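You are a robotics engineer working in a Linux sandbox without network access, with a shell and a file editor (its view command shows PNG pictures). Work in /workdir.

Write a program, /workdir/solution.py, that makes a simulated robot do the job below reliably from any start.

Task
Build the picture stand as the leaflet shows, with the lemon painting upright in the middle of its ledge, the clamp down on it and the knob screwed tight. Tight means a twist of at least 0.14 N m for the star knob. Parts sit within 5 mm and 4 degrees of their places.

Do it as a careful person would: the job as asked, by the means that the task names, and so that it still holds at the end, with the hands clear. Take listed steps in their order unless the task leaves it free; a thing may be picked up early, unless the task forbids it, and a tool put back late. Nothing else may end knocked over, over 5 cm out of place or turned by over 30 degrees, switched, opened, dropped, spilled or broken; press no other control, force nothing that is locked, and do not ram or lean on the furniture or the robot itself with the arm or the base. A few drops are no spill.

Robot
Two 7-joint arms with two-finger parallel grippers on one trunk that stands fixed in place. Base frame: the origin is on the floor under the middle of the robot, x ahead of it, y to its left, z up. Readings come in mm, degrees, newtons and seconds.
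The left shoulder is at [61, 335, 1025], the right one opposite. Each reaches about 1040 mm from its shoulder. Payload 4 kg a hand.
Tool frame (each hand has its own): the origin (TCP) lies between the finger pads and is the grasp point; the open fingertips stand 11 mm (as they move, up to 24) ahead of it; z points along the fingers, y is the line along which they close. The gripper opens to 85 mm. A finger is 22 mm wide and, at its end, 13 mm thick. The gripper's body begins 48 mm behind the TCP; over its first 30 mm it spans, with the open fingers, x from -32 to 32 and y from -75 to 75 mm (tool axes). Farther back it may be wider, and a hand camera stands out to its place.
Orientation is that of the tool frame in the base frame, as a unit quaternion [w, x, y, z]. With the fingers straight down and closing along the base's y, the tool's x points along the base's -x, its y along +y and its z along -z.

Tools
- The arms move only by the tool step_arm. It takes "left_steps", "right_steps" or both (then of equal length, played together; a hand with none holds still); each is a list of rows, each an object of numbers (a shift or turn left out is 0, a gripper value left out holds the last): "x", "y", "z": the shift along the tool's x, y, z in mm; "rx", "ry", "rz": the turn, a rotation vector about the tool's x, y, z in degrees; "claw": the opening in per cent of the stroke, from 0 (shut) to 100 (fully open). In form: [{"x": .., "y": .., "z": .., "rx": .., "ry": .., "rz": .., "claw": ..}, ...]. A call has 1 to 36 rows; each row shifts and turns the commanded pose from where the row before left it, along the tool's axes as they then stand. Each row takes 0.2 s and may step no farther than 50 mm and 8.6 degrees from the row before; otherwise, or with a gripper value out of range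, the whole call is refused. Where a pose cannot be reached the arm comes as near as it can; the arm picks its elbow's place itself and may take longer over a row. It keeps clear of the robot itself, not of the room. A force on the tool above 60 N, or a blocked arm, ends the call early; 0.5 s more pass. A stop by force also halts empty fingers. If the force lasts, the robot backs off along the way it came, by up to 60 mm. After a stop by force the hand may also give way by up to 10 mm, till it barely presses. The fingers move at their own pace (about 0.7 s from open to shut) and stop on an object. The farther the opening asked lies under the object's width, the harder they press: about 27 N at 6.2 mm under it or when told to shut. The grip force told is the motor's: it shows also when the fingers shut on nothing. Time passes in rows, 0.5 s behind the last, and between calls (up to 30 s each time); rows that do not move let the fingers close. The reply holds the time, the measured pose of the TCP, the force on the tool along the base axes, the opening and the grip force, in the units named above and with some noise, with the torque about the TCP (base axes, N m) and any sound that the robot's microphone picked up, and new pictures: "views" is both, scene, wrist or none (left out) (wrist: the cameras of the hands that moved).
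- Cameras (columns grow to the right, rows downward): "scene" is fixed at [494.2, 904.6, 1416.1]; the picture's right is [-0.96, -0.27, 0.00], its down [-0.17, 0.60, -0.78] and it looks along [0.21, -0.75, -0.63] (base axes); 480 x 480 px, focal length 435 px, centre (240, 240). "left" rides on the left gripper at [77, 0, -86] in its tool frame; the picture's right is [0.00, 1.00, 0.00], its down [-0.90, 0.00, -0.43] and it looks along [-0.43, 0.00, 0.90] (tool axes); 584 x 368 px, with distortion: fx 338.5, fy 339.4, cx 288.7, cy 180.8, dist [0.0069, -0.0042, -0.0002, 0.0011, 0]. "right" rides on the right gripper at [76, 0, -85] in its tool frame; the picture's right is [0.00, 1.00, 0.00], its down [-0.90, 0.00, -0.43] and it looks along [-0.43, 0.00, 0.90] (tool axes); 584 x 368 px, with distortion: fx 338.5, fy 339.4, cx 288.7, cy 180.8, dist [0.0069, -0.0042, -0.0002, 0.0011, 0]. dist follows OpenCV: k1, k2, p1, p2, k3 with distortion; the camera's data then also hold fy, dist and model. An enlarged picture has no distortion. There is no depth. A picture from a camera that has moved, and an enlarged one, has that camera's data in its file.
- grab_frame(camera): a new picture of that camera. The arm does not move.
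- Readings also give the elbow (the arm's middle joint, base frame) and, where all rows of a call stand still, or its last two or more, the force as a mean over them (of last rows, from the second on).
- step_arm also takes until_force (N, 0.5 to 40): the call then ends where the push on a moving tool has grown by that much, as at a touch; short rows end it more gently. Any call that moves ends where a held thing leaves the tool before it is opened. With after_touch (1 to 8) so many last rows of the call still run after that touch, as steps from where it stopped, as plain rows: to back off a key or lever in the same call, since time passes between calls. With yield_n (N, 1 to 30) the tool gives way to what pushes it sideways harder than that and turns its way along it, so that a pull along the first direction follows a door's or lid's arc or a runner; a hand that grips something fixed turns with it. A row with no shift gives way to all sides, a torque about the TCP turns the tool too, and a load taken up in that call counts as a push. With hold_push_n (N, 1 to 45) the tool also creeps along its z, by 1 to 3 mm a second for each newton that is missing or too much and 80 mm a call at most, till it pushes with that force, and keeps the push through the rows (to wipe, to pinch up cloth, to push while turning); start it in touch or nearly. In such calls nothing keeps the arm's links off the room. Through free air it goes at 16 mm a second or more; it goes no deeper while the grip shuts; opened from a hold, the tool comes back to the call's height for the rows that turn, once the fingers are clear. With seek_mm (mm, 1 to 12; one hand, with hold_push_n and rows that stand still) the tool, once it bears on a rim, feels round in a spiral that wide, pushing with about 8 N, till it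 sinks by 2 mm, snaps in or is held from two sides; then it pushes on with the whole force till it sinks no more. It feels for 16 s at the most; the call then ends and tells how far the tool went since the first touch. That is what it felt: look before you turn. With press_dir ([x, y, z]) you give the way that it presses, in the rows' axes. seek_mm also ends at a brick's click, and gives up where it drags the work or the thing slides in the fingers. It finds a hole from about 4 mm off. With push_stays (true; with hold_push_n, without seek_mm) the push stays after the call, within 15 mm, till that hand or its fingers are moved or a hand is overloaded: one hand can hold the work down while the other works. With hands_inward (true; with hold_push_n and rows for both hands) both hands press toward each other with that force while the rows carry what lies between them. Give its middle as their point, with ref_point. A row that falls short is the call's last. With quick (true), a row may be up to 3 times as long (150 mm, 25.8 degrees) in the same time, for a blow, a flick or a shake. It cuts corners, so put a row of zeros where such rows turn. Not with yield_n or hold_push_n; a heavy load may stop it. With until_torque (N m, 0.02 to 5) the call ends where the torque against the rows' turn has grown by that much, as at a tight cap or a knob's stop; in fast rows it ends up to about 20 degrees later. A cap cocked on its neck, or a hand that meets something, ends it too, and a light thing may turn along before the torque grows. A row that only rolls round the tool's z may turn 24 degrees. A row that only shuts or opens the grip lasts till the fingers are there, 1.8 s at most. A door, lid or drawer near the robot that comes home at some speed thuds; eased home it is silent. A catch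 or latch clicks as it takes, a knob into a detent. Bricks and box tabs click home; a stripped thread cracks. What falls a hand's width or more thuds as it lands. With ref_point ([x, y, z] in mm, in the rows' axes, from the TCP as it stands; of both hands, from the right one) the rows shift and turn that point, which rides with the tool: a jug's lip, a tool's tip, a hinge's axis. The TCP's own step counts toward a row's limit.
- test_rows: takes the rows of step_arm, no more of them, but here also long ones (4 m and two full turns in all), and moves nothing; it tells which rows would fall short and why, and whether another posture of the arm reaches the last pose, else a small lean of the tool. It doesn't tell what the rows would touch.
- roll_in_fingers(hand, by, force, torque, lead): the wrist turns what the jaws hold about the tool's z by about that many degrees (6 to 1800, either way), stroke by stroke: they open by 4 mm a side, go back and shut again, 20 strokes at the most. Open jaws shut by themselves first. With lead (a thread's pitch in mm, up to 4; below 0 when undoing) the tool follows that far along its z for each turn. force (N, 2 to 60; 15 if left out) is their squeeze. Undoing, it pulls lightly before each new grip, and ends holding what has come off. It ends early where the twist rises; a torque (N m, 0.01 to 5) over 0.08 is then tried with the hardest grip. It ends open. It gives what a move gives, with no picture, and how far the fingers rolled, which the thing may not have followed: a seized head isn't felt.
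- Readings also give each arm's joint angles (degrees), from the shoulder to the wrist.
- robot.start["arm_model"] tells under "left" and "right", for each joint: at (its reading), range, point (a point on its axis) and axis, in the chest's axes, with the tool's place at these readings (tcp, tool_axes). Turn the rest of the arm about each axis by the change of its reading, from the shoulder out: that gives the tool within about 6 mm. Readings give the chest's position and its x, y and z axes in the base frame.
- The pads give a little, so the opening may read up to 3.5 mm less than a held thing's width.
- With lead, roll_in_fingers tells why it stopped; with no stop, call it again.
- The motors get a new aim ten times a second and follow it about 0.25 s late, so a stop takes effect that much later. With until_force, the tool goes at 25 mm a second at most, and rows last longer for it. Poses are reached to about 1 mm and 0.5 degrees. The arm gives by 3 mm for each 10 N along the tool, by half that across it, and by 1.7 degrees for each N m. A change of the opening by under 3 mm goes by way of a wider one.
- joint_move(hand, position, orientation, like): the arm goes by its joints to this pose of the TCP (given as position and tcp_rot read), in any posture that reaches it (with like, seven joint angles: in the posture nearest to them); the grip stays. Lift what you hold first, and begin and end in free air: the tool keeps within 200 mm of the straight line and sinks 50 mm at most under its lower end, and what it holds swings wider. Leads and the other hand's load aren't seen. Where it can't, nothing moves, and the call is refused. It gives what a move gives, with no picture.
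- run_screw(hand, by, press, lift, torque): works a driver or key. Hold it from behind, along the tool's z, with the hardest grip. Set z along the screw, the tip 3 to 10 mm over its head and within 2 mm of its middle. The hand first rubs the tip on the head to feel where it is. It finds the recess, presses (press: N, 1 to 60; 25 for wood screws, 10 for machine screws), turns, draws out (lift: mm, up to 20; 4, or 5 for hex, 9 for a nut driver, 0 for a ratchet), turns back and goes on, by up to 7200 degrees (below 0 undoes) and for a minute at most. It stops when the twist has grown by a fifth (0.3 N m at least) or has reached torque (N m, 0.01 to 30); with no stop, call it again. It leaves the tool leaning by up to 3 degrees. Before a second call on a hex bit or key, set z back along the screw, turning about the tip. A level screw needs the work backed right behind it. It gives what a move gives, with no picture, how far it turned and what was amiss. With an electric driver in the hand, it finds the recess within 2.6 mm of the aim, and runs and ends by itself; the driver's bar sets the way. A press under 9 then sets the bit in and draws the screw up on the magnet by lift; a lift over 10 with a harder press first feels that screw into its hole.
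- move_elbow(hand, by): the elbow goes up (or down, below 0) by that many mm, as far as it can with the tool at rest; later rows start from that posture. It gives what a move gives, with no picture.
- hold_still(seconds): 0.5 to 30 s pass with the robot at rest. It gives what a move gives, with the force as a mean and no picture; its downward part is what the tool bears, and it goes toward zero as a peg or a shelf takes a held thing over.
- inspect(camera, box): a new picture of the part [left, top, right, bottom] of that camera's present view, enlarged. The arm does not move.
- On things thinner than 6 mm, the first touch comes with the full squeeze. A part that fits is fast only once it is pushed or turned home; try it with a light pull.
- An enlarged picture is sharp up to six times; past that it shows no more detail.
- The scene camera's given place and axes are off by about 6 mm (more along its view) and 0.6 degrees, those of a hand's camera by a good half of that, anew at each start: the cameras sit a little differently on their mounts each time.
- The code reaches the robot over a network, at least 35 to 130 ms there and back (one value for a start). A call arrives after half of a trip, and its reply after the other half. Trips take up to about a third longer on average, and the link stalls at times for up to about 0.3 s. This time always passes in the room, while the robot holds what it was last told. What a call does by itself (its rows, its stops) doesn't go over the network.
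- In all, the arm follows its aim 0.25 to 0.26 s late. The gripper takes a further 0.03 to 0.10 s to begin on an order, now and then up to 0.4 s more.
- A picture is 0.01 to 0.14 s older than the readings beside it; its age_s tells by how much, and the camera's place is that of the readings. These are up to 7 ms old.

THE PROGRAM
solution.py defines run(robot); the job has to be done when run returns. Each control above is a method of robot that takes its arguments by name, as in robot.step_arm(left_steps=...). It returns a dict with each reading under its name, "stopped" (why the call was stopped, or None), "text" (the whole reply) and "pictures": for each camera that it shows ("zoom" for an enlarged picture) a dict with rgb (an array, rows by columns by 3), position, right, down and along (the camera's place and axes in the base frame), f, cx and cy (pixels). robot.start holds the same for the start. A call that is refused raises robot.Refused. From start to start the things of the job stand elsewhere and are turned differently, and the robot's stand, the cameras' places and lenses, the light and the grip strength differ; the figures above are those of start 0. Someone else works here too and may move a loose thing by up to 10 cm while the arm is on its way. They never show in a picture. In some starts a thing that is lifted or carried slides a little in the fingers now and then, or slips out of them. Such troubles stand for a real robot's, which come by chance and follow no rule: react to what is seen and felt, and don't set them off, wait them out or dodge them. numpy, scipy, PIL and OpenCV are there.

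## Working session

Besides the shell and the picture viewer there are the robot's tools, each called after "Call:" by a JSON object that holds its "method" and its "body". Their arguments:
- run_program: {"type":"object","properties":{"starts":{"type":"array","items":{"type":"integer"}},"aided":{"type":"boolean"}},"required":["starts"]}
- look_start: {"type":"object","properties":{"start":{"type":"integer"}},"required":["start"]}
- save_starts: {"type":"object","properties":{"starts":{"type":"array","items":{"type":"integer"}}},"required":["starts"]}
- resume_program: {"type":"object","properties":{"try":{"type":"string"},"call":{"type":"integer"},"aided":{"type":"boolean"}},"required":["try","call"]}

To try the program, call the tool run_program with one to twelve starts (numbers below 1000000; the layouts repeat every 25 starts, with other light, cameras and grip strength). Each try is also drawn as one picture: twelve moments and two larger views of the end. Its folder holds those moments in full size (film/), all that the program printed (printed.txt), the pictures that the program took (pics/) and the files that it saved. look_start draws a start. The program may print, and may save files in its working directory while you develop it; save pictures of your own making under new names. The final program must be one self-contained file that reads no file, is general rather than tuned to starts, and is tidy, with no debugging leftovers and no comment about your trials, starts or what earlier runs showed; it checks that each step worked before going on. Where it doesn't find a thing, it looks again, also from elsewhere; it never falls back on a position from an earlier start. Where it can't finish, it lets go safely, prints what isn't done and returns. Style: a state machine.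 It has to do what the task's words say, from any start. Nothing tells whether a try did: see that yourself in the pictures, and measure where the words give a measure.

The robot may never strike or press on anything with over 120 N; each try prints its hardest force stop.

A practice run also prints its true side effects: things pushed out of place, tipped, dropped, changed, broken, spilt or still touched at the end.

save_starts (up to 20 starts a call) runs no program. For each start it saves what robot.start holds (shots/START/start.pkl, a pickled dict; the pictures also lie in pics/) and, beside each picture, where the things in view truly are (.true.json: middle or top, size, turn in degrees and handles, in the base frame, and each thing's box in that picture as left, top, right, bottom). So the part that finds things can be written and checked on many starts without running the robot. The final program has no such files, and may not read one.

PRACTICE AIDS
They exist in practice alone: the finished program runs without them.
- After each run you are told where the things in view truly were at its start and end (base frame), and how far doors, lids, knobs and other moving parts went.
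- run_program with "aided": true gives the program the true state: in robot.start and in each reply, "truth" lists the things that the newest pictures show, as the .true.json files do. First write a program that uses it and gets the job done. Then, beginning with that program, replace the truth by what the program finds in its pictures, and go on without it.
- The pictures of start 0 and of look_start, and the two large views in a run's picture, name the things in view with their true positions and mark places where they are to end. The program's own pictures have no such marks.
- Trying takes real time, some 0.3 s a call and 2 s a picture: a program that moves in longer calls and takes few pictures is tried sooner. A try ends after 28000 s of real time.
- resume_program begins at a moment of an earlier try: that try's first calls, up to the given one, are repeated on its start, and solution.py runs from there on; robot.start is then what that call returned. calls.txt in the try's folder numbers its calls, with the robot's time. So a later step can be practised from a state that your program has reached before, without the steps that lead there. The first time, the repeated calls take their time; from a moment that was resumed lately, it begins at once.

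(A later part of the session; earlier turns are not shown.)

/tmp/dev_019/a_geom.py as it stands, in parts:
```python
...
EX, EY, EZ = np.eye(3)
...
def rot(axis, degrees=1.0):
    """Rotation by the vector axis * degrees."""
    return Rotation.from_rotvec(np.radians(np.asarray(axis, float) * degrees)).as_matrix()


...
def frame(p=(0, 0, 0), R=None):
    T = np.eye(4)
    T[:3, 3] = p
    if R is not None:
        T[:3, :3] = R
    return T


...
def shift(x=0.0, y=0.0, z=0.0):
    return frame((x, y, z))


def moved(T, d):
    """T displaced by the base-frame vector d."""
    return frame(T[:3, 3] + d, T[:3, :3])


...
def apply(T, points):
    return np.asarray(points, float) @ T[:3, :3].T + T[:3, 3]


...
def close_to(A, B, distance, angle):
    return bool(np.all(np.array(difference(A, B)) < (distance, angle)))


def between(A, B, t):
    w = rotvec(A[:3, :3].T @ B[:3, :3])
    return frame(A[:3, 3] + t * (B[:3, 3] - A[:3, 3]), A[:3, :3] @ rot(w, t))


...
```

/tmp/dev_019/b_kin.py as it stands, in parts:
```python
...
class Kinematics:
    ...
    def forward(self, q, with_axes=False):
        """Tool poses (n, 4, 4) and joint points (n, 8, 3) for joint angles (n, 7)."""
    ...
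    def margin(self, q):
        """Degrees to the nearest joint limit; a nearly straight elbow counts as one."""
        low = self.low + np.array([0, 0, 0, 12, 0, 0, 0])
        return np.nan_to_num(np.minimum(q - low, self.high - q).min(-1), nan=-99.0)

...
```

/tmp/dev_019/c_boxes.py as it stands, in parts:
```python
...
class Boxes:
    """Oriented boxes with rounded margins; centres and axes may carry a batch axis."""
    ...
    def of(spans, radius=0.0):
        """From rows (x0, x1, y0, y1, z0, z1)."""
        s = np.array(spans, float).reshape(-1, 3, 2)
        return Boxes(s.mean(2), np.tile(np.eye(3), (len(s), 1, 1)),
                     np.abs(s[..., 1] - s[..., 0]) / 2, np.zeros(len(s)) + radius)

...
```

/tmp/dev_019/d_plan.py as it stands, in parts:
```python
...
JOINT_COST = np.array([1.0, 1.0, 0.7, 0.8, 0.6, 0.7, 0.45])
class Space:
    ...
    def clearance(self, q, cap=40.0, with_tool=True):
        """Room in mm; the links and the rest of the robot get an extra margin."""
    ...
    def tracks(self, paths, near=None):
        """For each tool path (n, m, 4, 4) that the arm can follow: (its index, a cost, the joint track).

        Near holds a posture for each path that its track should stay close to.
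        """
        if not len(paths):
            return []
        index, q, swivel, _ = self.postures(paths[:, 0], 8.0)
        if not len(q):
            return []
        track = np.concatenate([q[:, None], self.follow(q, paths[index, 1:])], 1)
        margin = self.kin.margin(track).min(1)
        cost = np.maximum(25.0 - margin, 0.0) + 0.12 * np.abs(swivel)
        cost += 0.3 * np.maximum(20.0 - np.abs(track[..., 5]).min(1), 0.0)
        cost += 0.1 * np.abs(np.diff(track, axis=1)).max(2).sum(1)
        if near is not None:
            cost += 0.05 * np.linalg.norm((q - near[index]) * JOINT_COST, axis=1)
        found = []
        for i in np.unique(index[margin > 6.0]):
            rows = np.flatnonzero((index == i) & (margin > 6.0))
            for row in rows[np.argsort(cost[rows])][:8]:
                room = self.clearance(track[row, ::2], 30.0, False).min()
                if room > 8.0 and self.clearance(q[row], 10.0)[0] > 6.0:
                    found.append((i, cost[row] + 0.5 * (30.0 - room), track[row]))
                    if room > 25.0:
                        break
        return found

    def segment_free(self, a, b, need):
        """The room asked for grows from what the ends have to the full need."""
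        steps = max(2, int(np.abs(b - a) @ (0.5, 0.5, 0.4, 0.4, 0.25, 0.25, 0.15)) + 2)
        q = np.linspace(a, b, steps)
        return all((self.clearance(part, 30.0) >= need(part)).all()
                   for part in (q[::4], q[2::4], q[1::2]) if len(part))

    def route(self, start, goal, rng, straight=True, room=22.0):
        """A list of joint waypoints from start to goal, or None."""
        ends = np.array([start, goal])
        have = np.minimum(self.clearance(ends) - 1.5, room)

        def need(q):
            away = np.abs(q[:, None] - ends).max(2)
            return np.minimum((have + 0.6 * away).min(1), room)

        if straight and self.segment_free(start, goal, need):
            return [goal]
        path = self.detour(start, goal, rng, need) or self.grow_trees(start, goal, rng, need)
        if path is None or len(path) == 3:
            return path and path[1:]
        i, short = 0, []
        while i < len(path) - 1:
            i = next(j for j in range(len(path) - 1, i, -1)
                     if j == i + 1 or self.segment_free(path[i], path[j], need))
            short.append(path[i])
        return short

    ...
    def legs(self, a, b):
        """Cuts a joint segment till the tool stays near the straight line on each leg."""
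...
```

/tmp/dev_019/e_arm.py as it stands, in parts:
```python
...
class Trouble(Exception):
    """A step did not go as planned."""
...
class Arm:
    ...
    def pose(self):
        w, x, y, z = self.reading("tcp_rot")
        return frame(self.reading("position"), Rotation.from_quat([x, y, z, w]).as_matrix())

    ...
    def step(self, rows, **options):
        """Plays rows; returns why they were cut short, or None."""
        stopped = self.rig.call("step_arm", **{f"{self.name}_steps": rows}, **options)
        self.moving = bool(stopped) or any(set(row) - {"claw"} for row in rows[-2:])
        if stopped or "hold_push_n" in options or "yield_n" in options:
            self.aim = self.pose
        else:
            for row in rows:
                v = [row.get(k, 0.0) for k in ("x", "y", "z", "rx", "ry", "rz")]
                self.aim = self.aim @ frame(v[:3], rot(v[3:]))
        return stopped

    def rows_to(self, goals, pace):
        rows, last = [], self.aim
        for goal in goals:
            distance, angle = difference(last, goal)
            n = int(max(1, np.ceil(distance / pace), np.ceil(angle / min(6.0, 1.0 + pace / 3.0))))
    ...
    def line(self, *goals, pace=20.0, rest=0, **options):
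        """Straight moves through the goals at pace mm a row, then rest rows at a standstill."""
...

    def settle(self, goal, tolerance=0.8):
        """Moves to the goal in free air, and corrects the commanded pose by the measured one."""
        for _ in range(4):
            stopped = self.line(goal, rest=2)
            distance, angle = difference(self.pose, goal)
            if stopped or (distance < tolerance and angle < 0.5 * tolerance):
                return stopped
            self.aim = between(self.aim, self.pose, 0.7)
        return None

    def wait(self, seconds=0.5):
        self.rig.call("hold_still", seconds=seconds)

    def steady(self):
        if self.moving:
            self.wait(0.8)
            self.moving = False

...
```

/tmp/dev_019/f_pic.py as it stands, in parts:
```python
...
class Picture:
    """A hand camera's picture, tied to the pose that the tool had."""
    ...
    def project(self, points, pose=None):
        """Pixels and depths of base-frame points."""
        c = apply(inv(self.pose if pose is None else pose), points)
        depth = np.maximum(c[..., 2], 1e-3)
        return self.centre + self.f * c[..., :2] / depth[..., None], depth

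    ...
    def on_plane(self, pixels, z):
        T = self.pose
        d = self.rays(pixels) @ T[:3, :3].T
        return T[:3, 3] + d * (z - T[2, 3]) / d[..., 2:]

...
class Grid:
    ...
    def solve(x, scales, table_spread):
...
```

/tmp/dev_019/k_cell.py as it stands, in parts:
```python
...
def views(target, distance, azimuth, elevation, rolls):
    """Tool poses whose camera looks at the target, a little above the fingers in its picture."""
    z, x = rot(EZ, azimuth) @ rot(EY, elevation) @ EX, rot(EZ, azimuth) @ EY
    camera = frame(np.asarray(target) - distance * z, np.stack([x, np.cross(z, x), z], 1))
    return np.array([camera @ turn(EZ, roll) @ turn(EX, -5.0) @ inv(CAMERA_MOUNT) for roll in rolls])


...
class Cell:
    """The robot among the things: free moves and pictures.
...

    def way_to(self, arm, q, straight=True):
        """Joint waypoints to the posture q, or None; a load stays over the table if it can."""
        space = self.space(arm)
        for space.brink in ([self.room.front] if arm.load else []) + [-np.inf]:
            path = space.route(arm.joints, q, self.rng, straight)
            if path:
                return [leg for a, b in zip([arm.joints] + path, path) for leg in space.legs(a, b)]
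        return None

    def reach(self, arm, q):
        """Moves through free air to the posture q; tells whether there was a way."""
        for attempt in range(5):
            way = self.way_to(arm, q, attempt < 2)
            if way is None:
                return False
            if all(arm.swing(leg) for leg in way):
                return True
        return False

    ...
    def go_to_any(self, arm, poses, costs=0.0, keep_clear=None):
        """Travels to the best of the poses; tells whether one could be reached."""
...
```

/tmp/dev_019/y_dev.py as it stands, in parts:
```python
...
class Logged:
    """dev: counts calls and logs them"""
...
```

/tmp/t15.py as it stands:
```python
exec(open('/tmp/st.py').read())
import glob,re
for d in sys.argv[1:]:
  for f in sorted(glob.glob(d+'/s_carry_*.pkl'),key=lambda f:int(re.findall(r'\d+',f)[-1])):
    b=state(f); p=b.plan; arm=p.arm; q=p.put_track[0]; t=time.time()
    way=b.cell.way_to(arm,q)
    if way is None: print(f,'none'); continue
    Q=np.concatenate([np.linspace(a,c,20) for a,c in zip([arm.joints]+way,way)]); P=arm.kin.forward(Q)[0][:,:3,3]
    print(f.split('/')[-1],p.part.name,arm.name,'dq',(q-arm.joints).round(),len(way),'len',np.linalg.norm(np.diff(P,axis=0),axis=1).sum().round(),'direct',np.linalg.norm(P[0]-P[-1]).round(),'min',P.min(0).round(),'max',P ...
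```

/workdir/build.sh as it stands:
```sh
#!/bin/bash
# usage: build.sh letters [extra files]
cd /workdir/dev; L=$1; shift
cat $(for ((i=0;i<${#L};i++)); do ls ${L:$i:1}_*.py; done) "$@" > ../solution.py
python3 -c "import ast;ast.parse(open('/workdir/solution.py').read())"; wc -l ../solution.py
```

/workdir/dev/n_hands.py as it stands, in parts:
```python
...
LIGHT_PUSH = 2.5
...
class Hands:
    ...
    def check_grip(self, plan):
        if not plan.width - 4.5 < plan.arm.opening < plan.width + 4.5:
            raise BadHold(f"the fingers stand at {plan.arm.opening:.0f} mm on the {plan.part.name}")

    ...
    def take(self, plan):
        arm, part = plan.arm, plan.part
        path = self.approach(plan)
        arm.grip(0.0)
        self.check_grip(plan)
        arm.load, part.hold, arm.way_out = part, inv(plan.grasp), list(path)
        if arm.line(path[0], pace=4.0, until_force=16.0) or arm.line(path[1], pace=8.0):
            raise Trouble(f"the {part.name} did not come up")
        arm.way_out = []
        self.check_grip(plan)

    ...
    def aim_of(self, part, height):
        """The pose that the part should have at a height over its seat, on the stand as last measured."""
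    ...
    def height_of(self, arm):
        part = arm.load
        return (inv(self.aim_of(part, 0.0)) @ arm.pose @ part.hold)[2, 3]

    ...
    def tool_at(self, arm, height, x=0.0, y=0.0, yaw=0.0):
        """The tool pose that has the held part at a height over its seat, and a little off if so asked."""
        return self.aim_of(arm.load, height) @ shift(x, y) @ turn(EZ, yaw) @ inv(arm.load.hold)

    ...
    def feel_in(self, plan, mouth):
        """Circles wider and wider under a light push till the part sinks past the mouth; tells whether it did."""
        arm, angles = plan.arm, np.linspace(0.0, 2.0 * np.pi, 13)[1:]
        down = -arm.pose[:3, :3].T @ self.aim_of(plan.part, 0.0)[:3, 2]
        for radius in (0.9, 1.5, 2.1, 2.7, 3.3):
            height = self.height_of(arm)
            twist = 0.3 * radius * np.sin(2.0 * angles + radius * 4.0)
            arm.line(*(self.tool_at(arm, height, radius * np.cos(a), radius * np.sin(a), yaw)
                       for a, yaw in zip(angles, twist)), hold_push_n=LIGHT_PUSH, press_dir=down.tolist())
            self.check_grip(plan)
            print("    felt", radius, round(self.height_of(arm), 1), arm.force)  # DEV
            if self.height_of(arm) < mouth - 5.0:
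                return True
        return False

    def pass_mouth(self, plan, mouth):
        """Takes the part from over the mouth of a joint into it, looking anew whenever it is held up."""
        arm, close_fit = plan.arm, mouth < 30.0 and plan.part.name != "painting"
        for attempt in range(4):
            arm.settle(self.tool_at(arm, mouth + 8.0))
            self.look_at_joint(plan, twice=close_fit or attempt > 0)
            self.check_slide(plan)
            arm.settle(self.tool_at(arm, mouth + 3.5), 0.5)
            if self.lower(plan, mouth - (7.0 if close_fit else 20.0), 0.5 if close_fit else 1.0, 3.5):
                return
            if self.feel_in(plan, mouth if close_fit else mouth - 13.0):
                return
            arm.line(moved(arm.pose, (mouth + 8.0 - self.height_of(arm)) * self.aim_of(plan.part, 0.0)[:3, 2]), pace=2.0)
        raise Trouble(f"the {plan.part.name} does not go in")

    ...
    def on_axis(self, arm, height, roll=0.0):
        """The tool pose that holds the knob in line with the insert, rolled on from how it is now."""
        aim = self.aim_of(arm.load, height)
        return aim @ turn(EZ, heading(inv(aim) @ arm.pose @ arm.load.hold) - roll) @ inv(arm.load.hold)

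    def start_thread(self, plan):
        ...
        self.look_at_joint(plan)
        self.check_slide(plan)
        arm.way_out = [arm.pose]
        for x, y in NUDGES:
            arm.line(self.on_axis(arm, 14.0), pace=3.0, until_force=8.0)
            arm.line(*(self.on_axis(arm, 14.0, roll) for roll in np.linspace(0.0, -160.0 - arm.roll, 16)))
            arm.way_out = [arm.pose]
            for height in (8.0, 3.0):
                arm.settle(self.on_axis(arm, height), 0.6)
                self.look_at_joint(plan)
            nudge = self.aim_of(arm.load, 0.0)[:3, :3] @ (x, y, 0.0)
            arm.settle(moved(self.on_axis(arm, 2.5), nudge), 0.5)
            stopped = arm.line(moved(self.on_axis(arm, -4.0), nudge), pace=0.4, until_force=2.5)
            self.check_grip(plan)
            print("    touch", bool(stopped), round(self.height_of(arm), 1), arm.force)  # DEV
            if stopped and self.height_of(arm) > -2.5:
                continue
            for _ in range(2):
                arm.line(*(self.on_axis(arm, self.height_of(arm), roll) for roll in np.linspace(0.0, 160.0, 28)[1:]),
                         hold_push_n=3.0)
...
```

```bash
cd /workdir; head -22 runs/021_start1/printed.txt
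```

```text
True
start [ 0.09 -0.    0.83  0.09 -0.05 -0.07]
wait [-0.1  -0.    0.78  0.09 -0.05 -0.07]
wait [-0.1  -0.    0.78  0.09 -0.05 -0.07]
wait [-0.1  -0.    0.78  0.09 -0.05 -0.07]
wait [-0.1  -0.    0.78  0.09 -0.05 -0.07]
still rows [-0.1  -0.    0.78  0.09 -0.05 -0.07]
still rows [-0.1  -0.    0.78  0.09 -0.05 -0.07]
still rows [-0.1  -0.    0.78  0.09 -0.05 -0.07]
x 0.3 [-0.4  -0.    0.78  0.09 -0.05 -0.07]
x 0.3 [-0.87  1.1   0.63  0.09 -0.05 -0.07]
x 0.3 [-0.76  0.6  -0.5   0.09 -0.05 -0.07]
x 0.3 [-0.97  0.6  -0.48  0.09 -0.05 -0.07]
x -0.3 [-0.67  0.6  -0.48  0.09 -0.05 -0.07]
x -0.3 [-0.37 -0.4  -0.07  0.09 -0.05 -0.07]
x -0.3 [-0.21 -0.    0.83  0.09 -0.05 -0.07]
x -0.3 [ 0.09 -0.    0.83  0.09 -0.05 -0.07]
x 5 [-0.39 -0.2   0.59  0.09 -0.05 -0.07]
x -5 [-0.48 -0.    0.26  0.09 -0.05 -0.07]
y 0.3 [-0.29 -0.2   0.31  0.09 -0.05 -0.07]
y 0.3 [-0.11  0.2   0.05  0.09 -0.05 -0.07]
y 0.3 [-0.02 -0.2   0.08  0.09 -0.05 -0.07]
```

```bash
cd /workdir/dev; cat > t_exp5.py <<'E'


def run(robot):
    c=Cell(Logged(robot)); arm=c.rig.arms['left']; c.room.clutter=100
    G=views((690,91,760),260,0,80,[0,180,90,270])
    print(c.go_to_any(arm,G)); arm.steady()
    arm.line(arm.aim@shift(x=3),rest=2)
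    ref=None; A0=arm.aim
    for k in range(16):
        arm.step([{'xy'[k%2]:0.35},{},{},{}])
        d=robot.inspect(camera='left',box=[230,140,350,216])['pictures']['zoom']; p=Picture(d,arm,arm.pose[:3,3],Boxes.of([]))
        g=p.tone.mean(2)
        if ref is None:
            ref=g; P=p.on_plane(np.array([p.width/2,p.height/2]),770.); u0=p.project(P)[0]; a0=p.project(P,arm.aim@arm.mount)[0]; r0=p.project(P,arm.pose@arm.mount)[0]; sc=p.project(P)[1]/p.f
            print({k:v for k,v in d.items() if k!='rgb'})
        W=np.eye(2,3,dtype=np.float32); W[:,2]=cv2.phaseCorrelate(ref,g)[0]
        W=cv2.findTransformECC(ref,g,W,cv2.MOTION_TRANSLATION,(3,50,1e-5),None,5)[1]
        print('image',W[:,2]*sc,'by picture data',(p.project(P)[0]-u0)*sc,'by reading',(p.project(P,arm.pose@arm.mount)[0]-r0)*sc,'by command',(p.project(P,arm.aim@arm.mount)[0]-a0)*sc,arm.joints)
E
cd ..; ./build.sh abcdefghijklmno y_dev.py t_exp5.py
```

```text
2873 ../solution.py
```

Call:
{"method": "run_program", "body": {"starts": [1], "aided": true}}

```text
start 1: the program ran to its end; ended at 34 s after 35 calls; force stops 0; side effects: none; picture: runs/022_start1/film.png
truly, at the start (base frame, mm): stand base middle [690.0, 91.0, 766.0], turned -26.0 degrees; long mast middle [695.0, 286.0, 747.0], turned -85.0 degrees; side post middle [640.0, 341.0, 748.0], turned -88.0 degrees; side post middle [637.0, 435.0, 748.0], turned -101.0 degrees; canvas ledge middle [596.0, -228.0, 758.0], turned -84.0 degrees; top rail middle [638.0, 534.0, 749.0], turned -4.0 degrees; lemon painting middle [828.0, -186.0, 826.0], turned -87.0 degrees; canvas clamp middle [695.0, -134.0, 769.0], turned -34.0 degrees; star knob middle [713.0, -346.0, 761.0], turned 102.0 degrees; knob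 block middle [695.0, -245.0, 749.0], turned -90.0 degrees; painting rest middle [828.0, -186.0, 751.0], turned -87.0 degrees
truly, at the end (base frame, mm): stand base middle [690.0, 91.0, 766.0], turned -26.0 degrees; long mast middle [695.0, 286.0, 747.0], turned -85.0 degrees; side post middle [640.0, 341.0, 748.0], turned -88.0 degrees; side post middle [637.0, 435.0, 748.0], turned -101.0 degrees; canvas ledge middle [596.0, -228.0, 758.0], turned -84.0 degrees; top rail middle [638.0, 534.0, 749.0], turned -4.0 degrees; lemon painting middle [828.0, -186.0, 826.0], turned -87.0 degrees; canvas clamp middle [695.0, -134.0, 769.0], turned -34.0 degrees; star knob middle [713.0, -346.0, 761.0], turned 102.0 degrees; knob block middle [695.0, -245.0, 749.0], turned -90.0 degrees; leaflet middle [1020.0, 264.0, 873.0], turned -85.0 degrees; painting rest middle [828.0, -186.0, 751.0], turned -87.0 degrees
ue
{'position': array([ 645.3,   89.2, 1016.7]), 'right': array([-0.98,  0.01, -0.17]), 'down': array([-0.01,  1.  ,  0.08]), 'along': array([ 0.17,  0.08, -0.98]), 'f': 1647.3, 'cx': 285.8, 'cy': 199.6, 'age_s': 0.037}
image [0. 0.] by picture data [0. 0.] by reading [0. 0.] by command [0. 0.] [  8.6  41.8  -0.8  75.  -23.4  52.4  95.5]
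image [-0.72  0.48] by picture data [-0.88  0.11] by reading [-0.89  0.09] by command [-0.35  0.  ] [  8.7  41.7  -0.9  75.2 -23.4  52.3  95.5]
image [-0.21  1.4 ] by picture data [-0.35  1.1 ] by reading [-0.33  1.12] by command [-0.35  0.32] [  8.8  41.8  -0.8  75.  -23.3  52.5  95.4]
image [-0.52  0.48] by picture data [-0.47  0.22] by reading [-0.5   0.21] by command [-0.7   0.32] [  8.7  41.7  -0.8  75.1 -23.3  52.5  95.5]
image [-0.59  0.47] by picture data [-0.5   0.23] by reading [-0.52  0.22] by command [-0.7   0.63] [  8.7  41.7  -0.8  75.1 -23.3  52.5  95.5]
image [-1.3   1.02] by picture data [-1.85  0.69] by reading [-1.79  0.7 ] by command [-1.05  0.63] [  8.7  41.6  -0.9  75.3 -23.4  52.3  95.4]
image [-1.34  0.98] by picture data [-1.88  0.69] by reading [-1.81  0.71] by command [-1.05  0.95] [  8.7  41.6  -0.9  75.3 -23.4  52.3  95.4]
image [-1.34  0.97] by picture data [-1.78  0.69] by reading [-1.71  0.71] by command [-1.4   0.95] [  8.7  41.6  -0.9  75.3 -23.4  52.3  95.4]
image [-0.88  1.92] by picture data [-1.07  1.48] by reading [-1.08  1.49] by command [-1.4   1.26] [  8.8  41.6  -0.9  75.2 -23.3  52.4  95.3]
image [-0.91  1.94] by picture data [-1.04  1.57] by reading [-1.07  1.58] by command [-1.74  1.26] [  8.8  41.6  -0.9  75.2 -23.3  52.4  95.3]
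image [-0.87  1.93] by picture data [-1.04  1.47] by reading [-1.07  1.48] by command [-1.74  1.58] [  8.8  41.6  -0.9  75.2 -23.3  52.4  95.3]
image [-1.57  2.47] by picture data [-2.03  1.98] by reading [-2.02  1.96] by command [-2.09  1.58] [  8.8  41.5  -0.9  75.4 -23.3  52.3  95.3]
image [-1.62  2.44] by picture data [-2.06  1.88] by reading [-2.04  1.87] by command [-2.09  1.89] [  8.8  41.5  -0.9  75.4 -23.3  52.3  95.3]
image [-1.64  2.44] by picture data [-2.06  1.98] by reading [-2.04  1.97] by command [-2.44  1.89] [  8.8  41.5  -0.9  75.4 -23.3  52.3  95.3]
image [-1.62  2.44] by picture data [-2.06  1.88] by reading [-2.04  1.87] by command [-2.44  2.21] [  8.8  41.5  -0.9  75.4 -23.3  52.3  95.3]
image [-2.27  2.96] by picture data [-3.    2.34] by reading [-2.98  2.34] by command [-2.79  2.21] [  8.9  41.4  -0.9  75.6 -23.3  52.2  95.3]
```

```bash
cd /workdir; head -9 runs/022_start1/printed.txt
```

```text
True
{'position': array([ 645.3,   89.2, 1016.7]), 'right': array([-0.98,  0.01, -0.17]), 'down': array([-0.01,  1.  ,  0.08]), 'along': array([ 0.17,  0.08, -0.98]), 'f': 1647.3, 'cx': 285.8, 'cy': 199.6, 'age_s': 0.037}
image [0. 0.] by picture data [0. 0.] by reading [0. 0.] by command [0. 0.] [  8.6  41.8  -0.8  75.  -23.4  52.4  95.5]
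image [-0.72  0.48] by picture data [-0.88  0.11] by reading [-0.89  0.09] by command [-0.35  0.  ] [  8.7  41.7  -0.9  75.2 -23.4  52.3  95.5]
image [-0.21  1.4 ] by picture data [-0.35  1.1 ] by reading [-0.33  1.12] by command [-0.35  0.32] [  8.8  41.8  -0.8  75.  -23.3  52.5  95.4]
image [-0.52  0.48] by picture data [-0.47  0.22] by reading [-0.5   0.21] by command [-0.7   0.32] [  8.7  41.7  -0.8  75.1 -23.3  52.5  95.5]
image [-0.59  0.47] by picture data [-0.5   0.23] by reading [-0.52  0.22] by command [-0.7   0.63] [  8.7  41.7  -0.8  75.1 -23.3  52.5  95.5]
image [-1.3   1.02] by picture data [-1.85  0.69] by reading [-1.79  0.7 ] by command [-1.05  0.63] [  8.7  41.6  -0.9  75.3 -23.4  52.3  95.4]
image [-1.34  0.98] by picture data [-1.88  0.69] by reading [-1.81  0.71] by command [-1.05  0.95] [  8.7  41.6  -0.9  75.3 -23.4  52.3  95.4]
```

```bash
cd /workdir/dev; cat > /tmp/ed.py <<'E'
def sub(path,old,new,count=1):
    s=open(path).read(); assert s.count(old)>=1,(path,old); open(path,'w').write(s.replace(old,new,count))
def cut(path,a,b,new):
    s=open(path).read(); i=s.index(a); j=s.index(b,i) if b else len(s); open(path,'w').write(s[:i]+new+s[j:])
E
python3 - <<'E'
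exec(open('/tmp/ed.py').read())
cut('e_arm.py','        if stopped or "hold_push_n" in options or "yield_n"','        return stopped','''        for row in rows:
            v = [row.get(k, 0.0) for k in ("x", "y", "z", "rx", "ry", "rz")]
            self.aim = self.aim @ frame(v[:3], rot(v[3:]))
        if stopped:
            self.aim = self.pose
        elif "hold_push_n" in options:
            creep = self.aim[:3, :3] @ options.get("press_dir", EZ)
            self.aim = moved(self.aim, creep * (creep @ (self.pose - self.aim)[:3, 3]))
''')
cut('e_arm.py','    def settle(self','    def wait(','''    def settle(self, goal):
        """Moves to the goal in free air, and makes up for a sag that exceeds the joints' coarseness."""
        for _ in range(3):
            if self.line(goal, rest=2):
                raise Trouble(f"the {self.name} hand met something")
            if close_to(self.pose, goal, 1.6, 0.6):
                break
            self.aim = between(self.aim, self.pose, 0.7)

''')
s=open('n_hands.py').read()
s=s.replace('mouth + 3.5), 0.5)','mouth + 3.5))').replace('self.on_axis(arm, height), 0.6)','self.on_axis(arm, height))').replace('nudge), 0.5)','nudge))')
open('n_hands.py','w').write(s)
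cut('n_hands.py','        arm, angles = plan.arm, np.linspace(0.0, 2.0','            self.check_grip(plan)','''        arm, angles = plan.arm, np.linspace(0.0, 2.0 * np.pi, 13)
        down = -arm.pose[:3, :3].T @ self.aim_of(plan.part, 0.0)[:3, 2]
        for radius in (0.8, 1.3, 1.8, 2.3, 2.8):
            height = self.height_of(arm)
            circle = [self.tool_at(arm, height, radius * np.cos(a), radius * np.sin(a), 0.3 * radius * np.sin(2.0 * a))
                      for a in angles + 4.0 * radius]
            arm.line(*circle, self.tool_at(arm, height), hold_push_n=LIGHT_PUSH, press_dir=down.tolist())
''')

# ---- carrying
cut('d_plan.py','    def route(self','        if straight and','''    def room_needed(self, start, goal, room=22.0):
        """The room to ask for at postures on a way; it grows from what the way's ends have."""
        ends = np.array([start, goal])
        have = np.minimum(self.clearance(ends) - 1.5, room)
        return lambda q: np.minimum((have + 0.6 * np.abs(q[:, None] - ends).max(2)).min(1), room)

    def arches(self, start, goal, point, rng, count=900):
        """Joint paths that take a point of the tool along arches over the straight line, and that point's places."""
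        t = np.linspace(0.0, 1.0, int(np.clip(np.abs(goal - start).max() / 40.0 + 3.5, 4, 7)))[:, None]
        t_warped = t ** np.exp(rng.uniform(-0.5, 0.5, (count, 1, 1)))
        bulge = np.sin(np.pi * t).clip(0.0) ** 0.6 * rng.uniform(0.0, 1.0, (count, 1, 1))
        a, b = self.kin.forward(np.array([start, goal]))[0][:, :3] @ np.r_[point, 1.0]
        places = a + t * (b - a) + bulge * rng.uniform((-200.0, -200.0, -80.0), (120.0, 200.0, 320.0), (count, 1, 3))
        q = (start + t_warped * (goal - start) + 25.0 * bulge * rng.normal(size=(count, 1, 7))).reshape(-1, 7)
        for _ in range(8):
            T, points, axes = self.kin.forward(q, True)
            reached = T[:, :3] @ np.r_[point, 1.0]
            Jt = np.cross(axes, reached[:, None] - points[:, :7])
            miss = (places.reshape(-1, 3) - reached)[..., None]
            q = q + np.degrees(Jt @ np.linalg.solve(Jt.transpose(0, 2, 1) @ Jt + 1e4 * np.eye(3), miss))[..., 0]
        q = q.reshape(count, -1, 7)
        ok = self.kin.margin(q[:, 1:-1]).min(1) > 5.0
        return q[ok], reached.reshape(count, -1, 3)[ok]

    def carrying(self, start, goal, point, risk, rng):
        """Joint waypoints that carry the point by a short way of little risk, or None."""
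        need = self.room_needed(start, goal)
        paths, places = self.arches(start, goal, point, rng)
        cost = (np.linalg.norm(np.diff(places, axis=1), axis=2) * risk(places[:, 1:], places[:, :-1])).sum(1)
        cost += 2.0 * np.linalg.norm(np.diff(paths, axis=1) * JOINT_COST, axis=2).sum(1)
        paths = paths[np.argsort(cost)]
        for batch in np.split(paths, np.arange(40, len(paths), 40)) if len(paths) else ():
            q = np.concatenate([batch[:, 1:-1], (batch[:, 1:] + batch[:, :-1]) / 2], 1).reshape(-1, 7)
            for path in batch[(self.clearance(q, 30.0) >= need(q)).reshape(len(batch), -1).all(1)]:
                if all(self.segment_free(a, b, need) for a, b in zip(path, path[1:])):
                    return [*path[1:-1], goal]
        return None

    def route(self, start, goal, rng, straight=True):
        """A list of joint waypoints from start to goal, or None."""
        need = self.room_needed(start, goal)
''')
sub('d_plan.py','''        """The room asked for grows from what the ends have to the full need."""\n''','')
sub('d_plan.py','cost += 0.05 * np.linalg.norm((q - near[index])','cost += 0.12 * np.linalg.norm((q - near[index])')
cut('k_cell.py','    def way_to(self','    def reach(self','''    def risk(self, a, b):
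        """How bad it would be for a part to fall between the places a and b; 1 at the least."""
        (x, y, z), room = np.moveaxis((a + b) / 2, -1, 0), self.room
        inside = np.minimum(np.minimum(x - room.front, 900.0 - x), np.minimum(y - room.wall, 720.0 - y))
        risk = 1.0 + (z - room.table) / 150.0 + np.maximum(110.0 - inside, 0.0) / 15.0
        for part in (self.parts["base"], self.parts["painting"]):
            if part.pose is not None and part.hold is None:
                risk += np.maximum(170.0 - np.hypot(x - part.pose[0, 3], y - part.pose[1, 3]), 0.0) / 40.0
        return risk

    def way_to(self, arm, q, straight=True):
        """Joint waypoints to the posture q, or None; a load stays low and over the table if it can."""
        space, start, path = self.space(arm), arm.joints, None
        if arm.load and np.abs(q - start).max() > 15.0:
            path = space.carrying(start, q, apply(arm.load.hold, arm.load.shape.middle), self.risk, self.rng)
        for space.brink in ([self.room.front] if arm.load else []) + [-np.inf]:
            path = path or space.route(start, q, self.rng, straight)
        return path and [leg for a, b in zip([start] + path, path) for leg in space.legs(a, b)]

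''')
E
export OPENBLAS_NUM_THREADS=1; cd /workdir; python3 /tmp/t15.py runs/019_start4 runs/019_start8 runs/016_start10 2>&1 | cut -c1-200
```

```text
s_carry_43.pkl base left dq [  0.  -5.  -2.  10.  -2. -11. -15.] 1 len 25.0 direct 25.0 min [597.  82. 848.] max [609. 104. 848.] 0.0
s_carry_69.pkl mast left dq [  47.   18.    0.   26.  -58. -125.    4.] 5 len 248.0 direct 228.0 min [560.  80. 821.] max [604. 301. 875.] 0.4
s_carry_96.pkl mast left dq [  73.   -4.   14.   93.  -68. -154.   18.] 6 len 542.0 direct 491.0 min [604.  80. 840.] max [821. 517. 903.] 0.4
s_carry_136.pkl mast left dq [  73.   -3.   14.   91.  -67. -153.   18.] 6 len 563.0 direct 489.0 min [604.  80. 840.] max [819. 516. 921.] 0.4
s_carry_181.pkl right post left dq [  57.   10.    0.   21.  -69. -123.   15.] 5 len 440.0 direct 368.0 min [586.  -9. 837.] max [622. 349. 938.] 0.9
s_carry_222.pkl left post left dq [ 60.  22.  15.  42. 133.  54. 149.] 6 len 292.0 direct 249.0 min [601. 170. 830.] max [657. 396. 929.] 0.4
s_carry_282.pkl ledge left dq [-30. -36.   3.  13. -33.  10.  46.] 3 len 469.0 direct 445.0 min [ 586. -262.  847.] max [ 663.   87. 1112.] 0.3
s_carry_326.pkl rail left dq [ 40. -23.   4.   1.  -8.   6. -41.] 3 len 538.0 direct 527.0 min [668.  91. 836.] max [ 705.  547. 1100.] 0.2
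s_carry_423.pkl rail left dq [ 2. -3.  7.  6. -4. -2.  2.] 1 len 8.0 direct 8.0 min [ 678.   97. 1100.] max [ 685.  101. 1101.] 0.0
s_carry_83.pkl base right dq [  -5.   13.   25.  -36.   83. -102.   -9.] 5 len 102.0 direct 27.0 min [614.  45. 847.] max [628.  75. 858.] 0.2
s_carry_138.pkl mast left dq [  40.   16.    0.   29.  -53. -126.   14.] 5 len 223.0 direct 202.0 min [583.  51. 837.] max [624. 245. 884.] 0.2
s_carry_176.pkl right post left dq [  59.   11.   -1.   22.  -63. -122.   16.] 5 len 477.0 direct 424.0 min [571. -39. 837.] max [634. 379. 927.] 0.7
s_carry_225.pkl left post left dq [  48.   28.   15.   28.  -45. -120.  -17.] 5 len 198.0 direct 182.0 min [619. 142. 839.] max [631. 307. 914.] 0.4
s_carry_321.pkl ledge left dq [-48. -10.  -1.  22.   0.   9. -40.] 3 len 850.0 direct 576.0 min [ 516. -236.  841.] max [ 645.  332. 1094.] 0.7
s_carry_360.pkl ledge left dq [ 56. -25.   2. -11.  61. -15. 189.] 6 len 407.0 direct 398.0 min [615.  54. 845.] max [ 693.  342. 1110.] 0.4
s_carry_188.pkl left post left dq [ 60.  30.  29.  38. 141.  55. 147.] 6 len 253.0 direct 222.0 min [616. 144. 838.] max [644. 352. 915.] 0.3
s_carry_233.pkl ledge left dq [-52. -52. -26.  51.  -9.  27.  35.] 3 len 769.0 direct 431.0 min [ 573. -277.  847.] max [ 663.   51. 1287.] 3.6
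s_carry_284.pkl rail right dq [-50. -27.  15.   8.  30. 105. -13.] 5 len 580.0 direct 527.0 min [601.  -5. 834.] max [ 699.  448. 1106.] 0.6
s_carry_340.pkl painting right dq [ 26.  -9.  -2.  10.   2.   3. -43.] 3 len 446.0 direct 337.0 min [ 561. -276.  968.] max [ 760.   14. 1084.] 0.5
s_carry_380.pkl clamp left dq [ 23. -40.  -2.  38.  71. -12.  65.] 4 len 349.0 direct 300.0 min [657.  52. 842.] max [ 803.  115. 1103.] 1.0
s_carry_419.pkl knob right dq [ 44.  -3.  -1.  31. 103.   7. 138.] 5 len 402.0 direct 241.0 min [ 549. -166.  864.] max [ 618.   57. 1048.] 0.6
```

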